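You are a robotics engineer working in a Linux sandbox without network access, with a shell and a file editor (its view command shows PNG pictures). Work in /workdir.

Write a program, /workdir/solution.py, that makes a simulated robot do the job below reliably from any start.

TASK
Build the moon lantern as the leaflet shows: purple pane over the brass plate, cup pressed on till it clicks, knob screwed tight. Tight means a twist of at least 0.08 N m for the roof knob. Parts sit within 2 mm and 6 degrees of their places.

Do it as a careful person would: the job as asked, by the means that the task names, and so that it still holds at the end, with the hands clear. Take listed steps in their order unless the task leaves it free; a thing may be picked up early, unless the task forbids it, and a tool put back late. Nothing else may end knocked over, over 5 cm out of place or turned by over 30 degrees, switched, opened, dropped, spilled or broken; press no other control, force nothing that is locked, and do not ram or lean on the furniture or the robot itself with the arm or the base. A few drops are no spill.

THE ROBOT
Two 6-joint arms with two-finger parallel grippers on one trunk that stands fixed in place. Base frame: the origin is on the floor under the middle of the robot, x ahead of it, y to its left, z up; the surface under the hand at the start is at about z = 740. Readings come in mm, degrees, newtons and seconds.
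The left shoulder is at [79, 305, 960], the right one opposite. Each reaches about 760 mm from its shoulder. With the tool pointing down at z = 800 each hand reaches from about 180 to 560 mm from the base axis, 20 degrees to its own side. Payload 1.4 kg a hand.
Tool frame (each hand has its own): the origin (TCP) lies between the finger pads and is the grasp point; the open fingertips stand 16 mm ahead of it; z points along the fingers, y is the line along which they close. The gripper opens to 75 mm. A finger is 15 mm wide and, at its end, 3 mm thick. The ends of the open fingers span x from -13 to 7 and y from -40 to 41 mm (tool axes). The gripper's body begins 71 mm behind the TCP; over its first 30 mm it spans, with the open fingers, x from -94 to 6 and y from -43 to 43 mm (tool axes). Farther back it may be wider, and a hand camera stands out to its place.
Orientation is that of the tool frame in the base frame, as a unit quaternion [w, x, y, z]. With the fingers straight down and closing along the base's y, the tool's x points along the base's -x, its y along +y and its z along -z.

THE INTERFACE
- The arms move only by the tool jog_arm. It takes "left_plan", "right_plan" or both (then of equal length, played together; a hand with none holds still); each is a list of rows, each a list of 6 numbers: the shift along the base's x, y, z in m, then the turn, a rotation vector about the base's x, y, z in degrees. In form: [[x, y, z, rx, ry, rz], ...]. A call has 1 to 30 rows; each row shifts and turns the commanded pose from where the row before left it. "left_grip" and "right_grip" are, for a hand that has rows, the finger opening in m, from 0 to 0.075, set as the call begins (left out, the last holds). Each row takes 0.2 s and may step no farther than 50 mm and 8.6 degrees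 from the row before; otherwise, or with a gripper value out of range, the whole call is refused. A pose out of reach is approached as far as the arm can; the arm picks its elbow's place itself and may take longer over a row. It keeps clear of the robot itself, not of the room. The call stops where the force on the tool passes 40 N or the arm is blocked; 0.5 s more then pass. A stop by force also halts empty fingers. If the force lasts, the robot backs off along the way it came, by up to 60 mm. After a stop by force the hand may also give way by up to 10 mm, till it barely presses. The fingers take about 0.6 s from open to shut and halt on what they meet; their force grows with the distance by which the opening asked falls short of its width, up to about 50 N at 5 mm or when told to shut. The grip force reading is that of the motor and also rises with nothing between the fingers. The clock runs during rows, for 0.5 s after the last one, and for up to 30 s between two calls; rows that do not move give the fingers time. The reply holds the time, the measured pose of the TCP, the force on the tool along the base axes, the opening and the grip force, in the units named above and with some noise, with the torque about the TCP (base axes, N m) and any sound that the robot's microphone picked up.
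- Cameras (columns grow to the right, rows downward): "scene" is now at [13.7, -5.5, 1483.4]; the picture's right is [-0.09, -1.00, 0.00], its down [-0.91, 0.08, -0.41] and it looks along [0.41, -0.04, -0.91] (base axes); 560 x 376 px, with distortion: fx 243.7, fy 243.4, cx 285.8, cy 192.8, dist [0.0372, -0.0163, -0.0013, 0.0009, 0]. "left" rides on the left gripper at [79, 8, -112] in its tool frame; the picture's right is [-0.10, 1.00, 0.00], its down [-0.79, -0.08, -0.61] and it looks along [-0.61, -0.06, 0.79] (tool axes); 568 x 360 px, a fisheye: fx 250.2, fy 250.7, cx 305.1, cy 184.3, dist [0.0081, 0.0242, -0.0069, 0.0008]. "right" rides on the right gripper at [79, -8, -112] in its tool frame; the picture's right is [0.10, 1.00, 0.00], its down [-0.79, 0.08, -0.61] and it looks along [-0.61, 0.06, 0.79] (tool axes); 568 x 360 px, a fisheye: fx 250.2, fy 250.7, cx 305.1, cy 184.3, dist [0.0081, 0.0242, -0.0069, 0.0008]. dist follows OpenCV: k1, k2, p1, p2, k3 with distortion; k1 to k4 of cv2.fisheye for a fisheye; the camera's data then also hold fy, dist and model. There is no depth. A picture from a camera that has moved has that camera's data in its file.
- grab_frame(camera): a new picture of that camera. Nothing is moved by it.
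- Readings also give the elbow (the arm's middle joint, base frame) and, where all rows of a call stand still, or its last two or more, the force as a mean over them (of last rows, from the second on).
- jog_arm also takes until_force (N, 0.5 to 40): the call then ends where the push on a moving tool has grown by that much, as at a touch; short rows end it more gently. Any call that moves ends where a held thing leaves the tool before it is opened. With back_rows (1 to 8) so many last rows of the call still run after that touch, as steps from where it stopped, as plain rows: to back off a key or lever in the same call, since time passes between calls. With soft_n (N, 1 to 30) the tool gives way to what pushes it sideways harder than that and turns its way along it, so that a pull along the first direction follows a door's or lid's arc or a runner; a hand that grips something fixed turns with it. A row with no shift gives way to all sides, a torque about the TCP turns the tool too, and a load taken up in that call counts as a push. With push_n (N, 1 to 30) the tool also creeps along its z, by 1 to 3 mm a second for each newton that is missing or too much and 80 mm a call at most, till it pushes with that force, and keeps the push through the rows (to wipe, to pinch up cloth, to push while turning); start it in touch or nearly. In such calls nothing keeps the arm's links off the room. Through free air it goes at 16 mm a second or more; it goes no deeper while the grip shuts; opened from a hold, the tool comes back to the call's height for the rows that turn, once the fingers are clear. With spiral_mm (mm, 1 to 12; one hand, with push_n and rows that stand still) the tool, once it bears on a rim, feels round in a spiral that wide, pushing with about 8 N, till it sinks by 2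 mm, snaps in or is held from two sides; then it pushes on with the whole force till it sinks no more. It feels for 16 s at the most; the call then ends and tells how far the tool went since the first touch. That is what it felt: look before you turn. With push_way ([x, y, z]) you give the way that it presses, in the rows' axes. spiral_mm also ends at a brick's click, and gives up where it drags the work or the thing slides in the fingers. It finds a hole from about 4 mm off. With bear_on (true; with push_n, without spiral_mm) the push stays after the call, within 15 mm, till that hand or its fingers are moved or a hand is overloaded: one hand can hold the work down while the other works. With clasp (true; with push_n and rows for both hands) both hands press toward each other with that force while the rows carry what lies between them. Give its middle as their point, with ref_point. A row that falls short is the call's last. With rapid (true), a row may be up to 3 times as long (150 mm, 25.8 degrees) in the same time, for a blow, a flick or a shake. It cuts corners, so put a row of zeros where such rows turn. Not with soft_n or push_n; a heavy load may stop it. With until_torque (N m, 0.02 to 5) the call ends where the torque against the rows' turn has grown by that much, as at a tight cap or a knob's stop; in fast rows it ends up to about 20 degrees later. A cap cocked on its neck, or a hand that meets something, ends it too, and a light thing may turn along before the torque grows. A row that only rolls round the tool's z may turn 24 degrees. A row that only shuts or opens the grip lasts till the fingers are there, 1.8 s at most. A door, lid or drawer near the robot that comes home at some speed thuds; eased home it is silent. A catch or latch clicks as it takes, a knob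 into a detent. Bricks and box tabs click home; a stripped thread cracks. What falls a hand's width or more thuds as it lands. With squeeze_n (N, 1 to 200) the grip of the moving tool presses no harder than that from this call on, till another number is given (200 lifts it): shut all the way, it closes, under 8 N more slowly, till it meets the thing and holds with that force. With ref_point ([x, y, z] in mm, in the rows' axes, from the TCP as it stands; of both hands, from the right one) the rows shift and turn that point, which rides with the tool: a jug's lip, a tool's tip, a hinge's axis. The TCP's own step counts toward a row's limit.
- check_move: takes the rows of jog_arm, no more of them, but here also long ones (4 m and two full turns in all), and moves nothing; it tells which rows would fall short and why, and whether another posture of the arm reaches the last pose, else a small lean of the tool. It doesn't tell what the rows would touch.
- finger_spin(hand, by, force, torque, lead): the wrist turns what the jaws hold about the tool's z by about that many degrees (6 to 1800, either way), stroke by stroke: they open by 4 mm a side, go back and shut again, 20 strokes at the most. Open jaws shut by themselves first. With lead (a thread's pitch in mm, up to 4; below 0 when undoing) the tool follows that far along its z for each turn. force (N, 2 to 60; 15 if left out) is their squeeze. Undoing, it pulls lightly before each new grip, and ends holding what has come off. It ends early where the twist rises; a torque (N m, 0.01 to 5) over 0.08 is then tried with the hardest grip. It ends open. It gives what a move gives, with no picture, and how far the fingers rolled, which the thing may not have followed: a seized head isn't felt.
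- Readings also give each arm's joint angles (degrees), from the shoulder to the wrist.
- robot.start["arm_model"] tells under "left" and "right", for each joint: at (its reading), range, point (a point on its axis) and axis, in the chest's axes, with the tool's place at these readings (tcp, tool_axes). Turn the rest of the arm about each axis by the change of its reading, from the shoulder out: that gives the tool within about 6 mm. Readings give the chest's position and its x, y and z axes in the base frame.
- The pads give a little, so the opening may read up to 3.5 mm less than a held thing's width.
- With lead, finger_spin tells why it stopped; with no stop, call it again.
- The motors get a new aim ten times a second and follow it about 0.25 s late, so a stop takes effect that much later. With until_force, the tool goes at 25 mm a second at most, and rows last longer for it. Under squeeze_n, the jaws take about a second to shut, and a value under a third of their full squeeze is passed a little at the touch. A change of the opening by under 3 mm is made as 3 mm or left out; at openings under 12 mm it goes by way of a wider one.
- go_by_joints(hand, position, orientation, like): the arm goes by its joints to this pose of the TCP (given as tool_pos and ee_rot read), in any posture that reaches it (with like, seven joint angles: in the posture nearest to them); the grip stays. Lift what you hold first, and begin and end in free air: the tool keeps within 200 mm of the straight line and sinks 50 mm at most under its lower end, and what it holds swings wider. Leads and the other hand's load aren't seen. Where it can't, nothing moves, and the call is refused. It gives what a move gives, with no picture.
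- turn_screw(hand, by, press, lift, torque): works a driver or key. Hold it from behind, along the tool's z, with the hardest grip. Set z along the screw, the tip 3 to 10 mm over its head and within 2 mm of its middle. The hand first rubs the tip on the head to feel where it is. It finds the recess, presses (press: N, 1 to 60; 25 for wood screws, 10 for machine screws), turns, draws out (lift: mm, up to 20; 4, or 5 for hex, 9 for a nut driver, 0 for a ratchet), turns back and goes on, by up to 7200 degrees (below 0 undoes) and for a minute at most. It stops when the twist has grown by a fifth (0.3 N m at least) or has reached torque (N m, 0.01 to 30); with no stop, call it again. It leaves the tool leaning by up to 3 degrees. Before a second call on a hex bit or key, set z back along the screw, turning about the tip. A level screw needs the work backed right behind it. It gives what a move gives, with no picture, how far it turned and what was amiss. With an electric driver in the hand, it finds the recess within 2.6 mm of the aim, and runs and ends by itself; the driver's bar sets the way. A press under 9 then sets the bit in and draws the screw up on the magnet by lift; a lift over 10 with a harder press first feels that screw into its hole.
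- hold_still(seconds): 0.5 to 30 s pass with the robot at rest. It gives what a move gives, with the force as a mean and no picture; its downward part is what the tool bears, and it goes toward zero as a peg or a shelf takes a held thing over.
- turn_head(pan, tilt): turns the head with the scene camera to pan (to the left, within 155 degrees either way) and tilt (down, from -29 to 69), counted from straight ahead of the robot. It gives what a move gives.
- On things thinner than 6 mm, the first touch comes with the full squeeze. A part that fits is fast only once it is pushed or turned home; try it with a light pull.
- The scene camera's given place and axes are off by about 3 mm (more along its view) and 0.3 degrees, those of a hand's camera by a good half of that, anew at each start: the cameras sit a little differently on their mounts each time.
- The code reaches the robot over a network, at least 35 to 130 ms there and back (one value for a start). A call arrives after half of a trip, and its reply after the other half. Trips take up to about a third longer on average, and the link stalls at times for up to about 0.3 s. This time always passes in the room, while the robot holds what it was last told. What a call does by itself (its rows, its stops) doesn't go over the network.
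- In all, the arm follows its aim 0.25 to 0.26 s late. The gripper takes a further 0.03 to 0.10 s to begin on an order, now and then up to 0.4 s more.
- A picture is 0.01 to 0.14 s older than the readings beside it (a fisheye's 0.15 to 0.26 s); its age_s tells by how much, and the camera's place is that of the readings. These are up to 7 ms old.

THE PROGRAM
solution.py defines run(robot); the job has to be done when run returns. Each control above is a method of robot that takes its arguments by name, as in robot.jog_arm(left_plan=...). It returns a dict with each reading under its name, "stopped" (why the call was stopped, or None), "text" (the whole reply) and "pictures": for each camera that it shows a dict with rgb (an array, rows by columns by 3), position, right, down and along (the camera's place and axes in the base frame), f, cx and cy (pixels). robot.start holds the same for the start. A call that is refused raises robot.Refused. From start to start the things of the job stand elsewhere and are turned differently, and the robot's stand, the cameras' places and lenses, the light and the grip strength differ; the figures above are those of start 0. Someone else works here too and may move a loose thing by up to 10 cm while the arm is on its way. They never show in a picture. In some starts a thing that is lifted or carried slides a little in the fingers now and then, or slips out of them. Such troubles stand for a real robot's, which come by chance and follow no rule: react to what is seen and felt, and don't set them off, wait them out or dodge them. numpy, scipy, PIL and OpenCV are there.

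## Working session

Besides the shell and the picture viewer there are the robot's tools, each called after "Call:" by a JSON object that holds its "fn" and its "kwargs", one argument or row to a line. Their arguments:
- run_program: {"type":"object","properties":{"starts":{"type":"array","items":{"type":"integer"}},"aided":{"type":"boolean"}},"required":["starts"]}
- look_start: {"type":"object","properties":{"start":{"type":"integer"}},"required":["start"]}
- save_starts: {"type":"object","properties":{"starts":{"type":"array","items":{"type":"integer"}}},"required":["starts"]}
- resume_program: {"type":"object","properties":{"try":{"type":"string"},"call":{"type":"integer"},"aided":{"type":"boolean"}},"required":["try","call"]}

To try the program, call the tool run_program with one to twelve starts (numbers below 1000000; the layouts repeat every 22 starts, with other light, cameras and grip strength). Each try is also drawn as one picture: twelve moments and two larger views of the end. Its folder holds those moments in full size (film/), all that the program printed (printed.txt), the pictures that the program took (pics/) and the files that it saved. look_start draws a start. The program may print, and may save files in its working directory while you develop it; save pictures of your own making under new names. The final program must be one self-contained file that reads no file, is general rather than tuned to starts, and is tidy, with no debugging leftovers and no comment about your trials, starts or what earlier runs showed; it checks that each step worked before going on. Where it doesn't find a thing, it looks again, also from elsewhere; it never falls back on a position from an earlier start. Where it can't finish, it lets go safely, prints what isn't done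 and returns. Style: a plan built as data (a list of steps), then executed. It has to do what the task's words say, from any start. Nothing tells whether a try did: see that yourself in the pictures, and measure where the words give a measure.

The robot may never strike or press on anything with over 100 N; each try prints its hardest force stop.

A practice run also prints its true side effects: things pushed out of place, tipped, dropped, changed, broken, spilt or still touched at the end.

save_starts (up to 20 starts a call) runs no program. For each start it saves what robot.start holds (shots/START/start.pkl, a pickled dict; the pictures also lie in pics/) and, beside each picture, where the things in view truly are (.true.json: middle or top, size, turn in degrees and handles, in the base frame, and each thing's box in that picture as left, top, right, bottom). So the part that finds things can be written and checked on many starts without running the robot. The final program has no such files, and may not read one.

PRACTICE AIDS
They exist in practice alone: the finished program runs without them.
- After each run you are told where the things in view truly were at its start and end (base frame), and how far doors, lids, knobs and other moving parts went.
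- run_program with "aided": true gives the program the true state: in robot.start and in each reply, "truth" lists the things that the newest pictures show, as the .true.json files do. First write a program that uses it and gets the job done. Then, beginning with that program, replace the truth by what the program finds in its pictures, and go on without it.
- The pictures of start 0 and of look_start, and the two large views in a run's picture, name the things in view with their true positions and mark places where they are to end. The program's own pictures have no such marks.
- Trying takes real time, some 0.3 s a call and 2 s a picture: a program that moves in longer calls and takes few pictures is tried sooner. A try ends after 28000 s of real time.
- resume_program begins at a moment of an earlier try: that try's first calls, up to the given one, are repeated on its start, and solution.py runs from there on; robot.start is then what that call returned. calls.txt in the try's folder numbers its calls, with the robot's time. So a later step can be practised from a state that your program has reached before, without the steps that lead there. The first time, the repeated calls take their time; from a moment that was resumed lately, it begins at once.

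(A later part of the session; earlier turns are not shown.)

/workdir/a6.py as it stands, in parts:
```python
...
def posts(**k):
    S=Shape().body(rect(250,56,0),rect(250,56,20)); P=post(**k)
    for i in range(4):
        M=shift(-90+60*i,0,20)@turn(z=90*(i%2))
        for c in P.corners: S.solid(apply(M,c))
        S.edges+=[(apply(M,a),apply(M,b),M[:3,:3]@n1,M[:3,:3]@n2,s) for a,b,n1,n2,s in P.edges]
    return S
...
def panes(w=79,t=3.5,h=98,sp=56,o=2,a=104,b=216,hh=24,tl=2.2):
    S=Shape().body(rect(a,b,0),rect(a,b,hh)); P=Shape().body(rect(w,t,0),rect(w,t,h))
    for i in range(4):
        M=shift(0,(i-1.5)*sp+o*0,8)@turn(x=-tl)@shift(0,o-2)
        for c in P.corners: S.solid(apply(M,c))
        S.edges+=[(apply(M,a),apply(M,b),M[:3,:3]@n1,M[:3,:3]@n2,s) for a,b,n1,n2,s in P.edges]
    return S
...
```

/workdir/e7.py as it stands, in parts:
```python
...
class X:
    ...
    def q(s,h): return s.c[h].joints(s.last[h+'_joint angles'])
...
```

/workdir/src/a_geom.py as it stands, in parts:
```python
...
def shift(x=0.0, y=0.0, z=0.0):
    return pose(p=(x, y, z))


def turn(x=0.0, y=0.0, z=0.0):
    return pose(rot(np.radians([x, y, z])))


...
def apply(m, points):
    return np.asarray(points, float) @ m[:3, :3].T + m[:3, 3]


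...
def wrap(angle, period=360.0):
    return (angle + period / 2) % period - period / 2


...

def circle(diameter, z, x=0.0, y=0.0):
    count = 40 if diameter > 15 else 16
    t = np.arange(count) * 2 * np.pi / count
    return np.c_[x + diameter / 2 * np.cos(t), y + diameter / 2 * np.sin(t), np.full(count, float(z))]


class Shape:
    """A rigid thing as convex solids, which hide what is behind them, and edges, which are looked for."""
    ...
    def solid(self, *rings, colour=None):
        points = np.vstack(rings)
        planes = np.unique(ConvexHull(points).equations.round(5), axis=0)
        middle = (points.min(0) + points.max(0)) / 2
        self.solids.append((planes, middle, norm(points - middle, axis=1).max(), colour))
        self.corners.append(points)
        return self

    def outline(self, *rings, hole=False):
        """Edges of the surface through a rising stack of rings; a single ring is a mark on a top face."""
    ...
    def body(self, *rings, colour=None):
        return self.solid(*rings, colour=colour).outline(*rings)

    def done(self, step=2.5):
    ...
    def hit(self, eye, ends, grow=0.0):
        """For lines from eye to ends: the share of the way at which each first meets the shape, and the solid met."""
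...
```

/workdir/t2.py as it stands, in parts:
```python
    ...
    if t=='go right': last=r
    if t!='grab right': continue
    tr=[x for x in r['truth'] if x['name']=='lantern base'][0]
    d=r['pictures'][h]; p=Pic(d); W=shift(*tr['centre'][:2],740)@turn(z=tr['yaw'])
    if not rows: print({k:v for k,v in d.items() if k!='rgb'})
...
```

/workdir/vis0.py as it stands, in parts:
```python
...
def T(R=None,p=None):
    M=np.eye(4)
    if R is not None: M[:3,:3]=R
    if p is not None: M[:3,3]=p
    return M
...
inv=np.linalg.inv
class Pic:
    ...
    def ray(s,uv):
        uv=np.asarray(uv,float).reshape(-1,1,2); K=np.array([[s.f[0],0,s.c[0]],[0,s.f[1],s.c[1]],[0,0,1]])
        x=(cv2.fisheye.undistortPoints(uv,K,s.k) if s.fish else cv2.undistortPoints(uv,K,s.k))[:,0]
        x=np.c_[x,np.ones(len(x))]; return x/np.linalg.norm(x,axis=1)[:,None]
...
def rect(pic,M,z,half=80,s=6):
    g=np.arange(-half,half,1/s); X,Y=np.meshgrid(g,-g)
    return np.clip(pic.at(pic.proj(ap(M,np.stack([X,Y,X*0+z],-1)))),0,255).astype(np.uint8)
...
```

```bash
cd /workdir
cat > src/c_parts.py <<'EOF'


# ---------------------------------------------------------------- the kit

QUARTERS = [turn(z=90 * k) for k in range(4)]
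PANES = ("purple", "orange", "teal", "yellow")


def block(a, b, low, high, x=0.0, y=0.0):
    return rect(a, b, low, x, y), rect(a, b, high, x, y)


def turned(*profile):
    return [circle(diameter, z) for diameter, z in profile]


def base_shape():
    shape = Shape().body(*block(132, 132, 0, 20), colour="walnut").body(*turned((8, 20), (8, 28)), colour="brass")
    for quarter in QUARTERS:
        shape.outline(apply(quarter, rect(14, 14, 20, 45, 45)))
    return shape.solid(*block(60, 9, 4, 20.1, 0, -62.5), colour="brass")


def post_shape():
    corner = [(10, 10), (2.5, 10), (2.5, 5), (-2.5, 5), (-2.5, 10), (-10, 10)]
    ring = np.array(corner + [(-10, -10)] + [(y, x) for x, y in corner[:0:-1]], float)
    shape = Shape().solid(*block(20, 20, 0, 100), colour="black")
    shape.outline(*[np.c_[ring, np.full(len(ring), z)] for z in (0, 100)])
    return shape.body(*block(13, 13, -12, 0), colour="black").body(*turned((7, 100), (7, 107.5), (4, 110)), colour="brass")


def crown_shape():
    shape = Shape().outline(*block(120, 120, 0, 12)).outline(*block(61, 61, 0, 12), hole=True)
    for quarter in QUARTERS:
        shape.solid(*[apply(quarter, ring) for ring in block(120, 29.5, 0, 12, 0, 45.25)], colour="walnut")
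        shape.outline(apply(quarter, circle(8, 12, 45, 45)))
    return shape


def roof_shape():
    shape = Shape().body(*block(112, 112, 6, 9), rect(28, 28, 37), colour="copper")
    shape.body(*block(28, 28, 37, 57), colour="copper").body(*block(60, 60, 0, 6), colour="copper")
    return shape.body(*turned((6, 57), (6, 67)), colour="brass")


def pane_rack_shape():
    return Shape().body(*block(104, 216, 0, 24), colour="beech")


SHAPES = {
    "base": base_shape().done(4),
    "post": post_shape().done(),
    "crown": crown_shape().done(4),
    "roof": roof_shape().done(3),
    "cup": Shape().body(*turned((44, 0), (44, 20)), colour="brass").done(),
    "candle": Shape().body(*turned((36.5, 0), (36.5, 43)), colour="white")
                     .solid(*turned((4, 43), (9, 51), (1, 62))).done(),
    "knob": Shape().body(*turned((24, 0), (24, 4), (28, 7), (28, 19), (22, 26), (8, 30)), colour="brass")
                   .solid(*turned((7, 30), (1, 35)), colour="brass").done(),
    "post rack": Shape().body(*block(250, 56, 0, 20), colour="beech").done(5),
    "pane rack": pane_rack_shape().done(5),
    **{pane: Shape().body(*block(79, 4, 0, 98), colour=pane).done() for pane in PANES},
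}
EOF
cat > dev.py <<'EOF'
import glob,pickle,sys,time,io,contextlib
for f in sorted(glob.glob('/workdir/src/*.py')): exec(compile(open(f).read(),f,'exec'))
np.set_printoptions(precision=2,suppress=True,linewidth=220)
def save(n,im): cv2.imwrite('/workdir/v/'+n+'.png',np.ascontiguousarray(im[...,::-1]))
def true_poses(truth):
    out={}; posts=[]; panes=[]
    for t in truth:
        n=t['name']; x,y,z=t['centre']; Y=turn(z=t['yaw'])
        if n=='roof knob': out['knob']=shift(x,y,z)@Y@turn(y=t['tilt'])@shift(z=-17.5)
        elif n=='grooved post': posts.append(shift(x,y,z-49)@Y)
        elif n=='lantern pane': panes.append(shift(x,y,z)@Y@turn(x=-2.3)@shift(z=-49))
        elif n!='leaflet': out[{'lantern base':'base','battery candle':'candle','lantern crown':'crown','lantern roof':'roof','candle cup':'cup','pane holder':'pane rack','post holder':'post rack'}[n]]=shift(x,y,t['foot_top_z'][0])@Y
    if len(posts)==4: out.update({f'post {i+1}':p for i,p in enumerate(posts)})
    if len(panes)==4: out.update(zip(('purple','orange','teal','yellow'),panes))
    return out
def kind(n): return 'post' if n[:4]=='post' and n[5].isdigit() else n
EOF
cat > t4.py <<'EOF'
from dev import *
from vis0 import Pic
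import json
D={}; tabs=[]
for s in range(22,33):
    L=pickle.load(open(f'runs/007_start{s}/log.pkl','rb')); r=[r for t,r,c in L if t=='grab scene'][0]
    p=Pic(r['pictures']['scene']); TP=true_poses(r['truth']); H,W=p.rgb.shape[:2]
    uv=np.stack(np.meshgrid(np.arange(W),np.arange(H)),-1).reshape(-1,2); ends=apply(p.T,p.ray(uv)*2000); eye=p.T[:3,3]
    best=np.full(len(uv),np.inf); lab=np.zeros(len(uv),int); names=['bg']
    for n,M in TP.items():
        S=SHAPES[kind(n)]; f,w=S.hit(apply(inv(M),eye),apply(inv(M),ends))
        for k,so in enumerate(S.solids):
            c=so[3] or 'none'
            if c not in names: names.append(c)
            m=(w==k)&(f<best); best[m]=f[m]; lab[m]=names.index(c)
    lab=lab.reshape(H,W); f=p.rgb.astype(np.float32); g=(f[...,1]>1.08*f[...,0])&(f[...,1]>1.05*f[...,2])&(f[...,1]>100); tab=np.median(f[g],0); tabs.append(tab)
    hsv=cv2.cvtColor(f/tab*np.float32([.55,.69,.53]),cv2.COLOR_RGB2HSV)
    D.setdefault('table',[]).append(hsv[g][::20])
    for k,c in enumerate(names[1:],1):
        m=cv2.erode((lab==k).astype(np.uint8),np.ones((5,5) if c!='black' else (3,3)))>0; D.setdefault(c,[]).append(hsv[m])
    if s==24: im=p.rgb.copy(); im[cv2.morphologyEx(lab.astype(np.uint8),cv2.MORPH_GRADIENT,np.ones((2,2)))>0]=255; save('a',cv2.resize(np.vstack([p.rgb[100:300],im[100:300]]),None,fx=2.5,fy=2.5))
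    print(s,p.T[:3,3].round(),p.f.round(),tab, [np.median((q:=x['pictures'][t[5:]]['rgb'].reshape(-1,3).astype(float))[(q[:,1]>1.08*q[:,0])&(q[:,1]>1.05*q[:,2])&(q[:,1]>80)],0).astype(int).tolist() for t,x,c in L if t in('grab left','grab right')][::2])
for c,v in D.items():
    v=np.vstack(v)
    if len(v)==0: continue
    v[:,0]=wrap(v[:,0]-120)+120; print(c,len(v),*[np.percentile(v[:,i],[3,15,50,85,97]) for i in range(3)])
EOF
python t4.py
```

```text
Traceback (most recent call last):
  File "/workdir/t4.py", line 1, in <module>
    from dev import *
  File "/workdir/dev.py", line 2, in <module>
    for f in sorted(glob.glob('/workdir/src/*.py')): exec(compile(open(f).read(),f,'exec'))
                                                     ~~~~^^^^^^^^^^^^^^^^^^^^^^^^^^^^^^^^^^
  File "/workdir/src/c_parts.py", line 58, in <module>
    "knob": Shape().body(*turned((24, 0), (24, 4), (28, 7), (28, 19), (22, 26), (8, 30)), colour="brass")
            ~~~~~~~~~~~~^^^^^^^^^^^^^^^^^^^^^^^^^^^^^^^^^^^^^^^^^^^^^^^^^^^^^^^^^^^^^^^^^^^^^^^^^^^^^^^^^
  File "/workdir/src/a_geom.py", line 122, in body
    return self.solid(*rings, colour=colour).outline(*rings)
           ~~~~~~~~~~~~~~~~~~~~~~~~~~~~~~~~~~~~~~~~~^^^^^^^^
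  File "/workdir/src/a_geom.py", line 109, in outline
    sides = [unit(np.cross(b[nxt] - a, b - a[nxt])) * (-1 if hole else 1) for a, b in zip(rings, rings[1:])]
                           ~^^^^^
IndexError: index 16 is out of bounds for axis 0 with size 16
```

View /workdir/v/a.png

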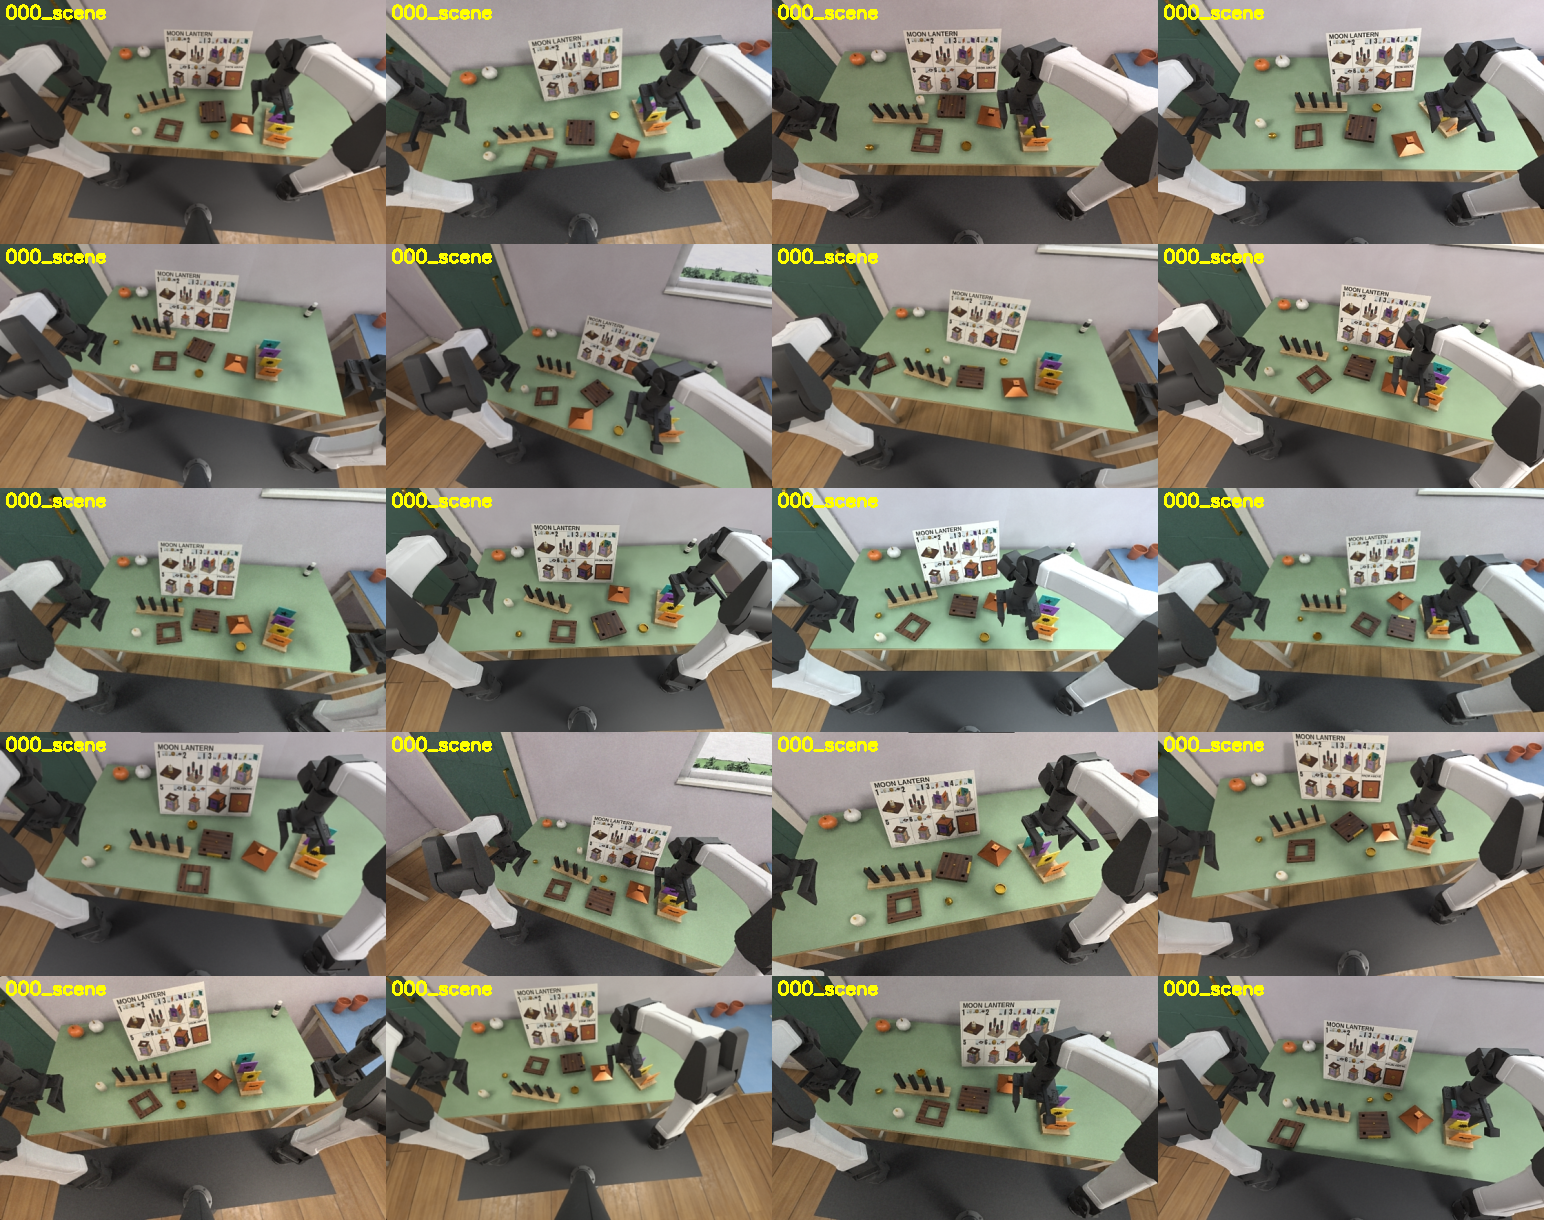

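```bash
cd /workdir; python - <<'EOF'
import re
s=open('src/a_geom.py').read()
s=s.replace('''def circle(diameter, z, x=0.0, y=0.0):
    count = 40 if diameter > 15 else 16
''','''def circle(diameter, z, x=0.0, y=0.0, count=16):
''')
open('src/a_geom.py','w').write(s)
s=open('src/c_parts.py').read()
s=s.replace("[circle(diameter, z) for diameter, z in profile]","[circle(diameter, z, count=32 if profile[0][0] > 15 else 12) for diameter, z in profile]")
open('src/c_parts.py','w').write(s)
EOF
python t4.py
```

```text
22 [  18.   -0. 1487.] [231. 230.] [124. 148. 122.] [[123, 142, 112], [117, 135, 107], [144, 170, 139]]
23 [  18.   -0. 1487.] [232. 232.] [131. 154. 123.] [[126, 141, 109], [135, 152, 119], [117, 137, 110]]
24 [  18.    0. 1487.] [251. 250.] [ 83. 114. 101.] [[115, 132, 103], [110, 126, 99], [130, 148, 119]]
25 [  18.    0. 1487.] [250. 250.] [136. 156. 124.] [[135, 153, 119], [150, 169, 137], [118, 133, 103]]
26 [  18.   -0. 1487.] [249. 248.] [127. 148. 121.] [[142, 163, 133], [141, 161, 131], [131, 153, 121]]
27 [  18.    0. 1487.] [262. 262.] [128. 152. 129.] [[110, 132, 108], [126, 149, 125], [116, 132, 104]]
28 [  18.    0. 1487.] [276. 276.] [138. 161. 133.] [[121, 138, 104], [167, 188, 149], [114, 141, 117]]
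29 [  18.    0. 1487.] [226. 226.] [130. 152. 123.] [[118, 140, 111], [145, 169, 135], [123, 159, 136]]
30 [  18.   -0. 1487.] [229. 229.] [142. 161. 129.] [[127, 147, 117], [160, 184, 149], [131, 158, 131]]
31 [  18.    0. 1487.] [267. 267.] [146. 164. 132.] [[148, 175, 144], [150, 177, 145], [126, 148, 117]]
32 [  18.    0. 1487.] [242. 242.] [136. 159. 128.] [[131, 150, 122], [125, 144, 118], [143, 167, 136]]
table 22020 [105.   109.24 113.28 117.49 122.27] [0.2  0.21 0.23 0.25 0.26] [0.52 0.62 0.69 0.82 0.89]
walnut 16656 [19.17 24.26 28.06 31.45 38.77] [0.21 0.31 0.39 0.47 0.61] [0.2  0.31 0.35 0.4  0.64]
brass 919 [36.51 41.62 45.97 49.69 54.91] [0.55 0.66 0.74 0.8  0.87] [0.35 0.46 0.64 0.85 1.67]
white 537 [30.12 72.15 78.9  83.82 88.33] [0.13 0.14 0.16 0.2  0.41] [0.55 0.65 0.79 0.89 1.25]
copper 7513 [18.19 22.63 26.05 29.51 54.12] [0.31 0.58 0.67 0.79 0.9 ] [0.36 0.44 0.67 0.96 1.08]
beech 1318 [26.37 28.38 44.09 49.05 52.7 ] [0.28 0.32 0.39 0.58 0.65] [0.51 0.58 0.72 0.91 1.26]
black 5078 [ 25.6   40.79  79.49 114.78 141.15] [0.05 0.09 0.16 0.39 0.54] [0.12 0.15 0.17 0.28 0.49]
purple 2148 [-31.4  261.49 278.63 283.84 291.39] [0.27 0.38 0.47 0.52 0.56] [0.18 0.34 0.49 0.62 0.7 ]
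orange 2454 [22.71 27.82 29.2  30.61 36.17] [0.48 0.65 0.76 0.83 0.97] [0.34 0.51 0.64 0.79 1.29]
teal 2022 [138.28 162.54 171.05 175.17 179.56] [0.32 0.5  0.65 0.73 0.77] [0.15 0.37 0.53 0.59 0.68]
yellow 2228 [34.97 40.97 49.75 52.18 54.72] [0.52 0.67 0.78 0.84 1.  ] [0.15 0.36 0.66 0.83 1.2 ]
```

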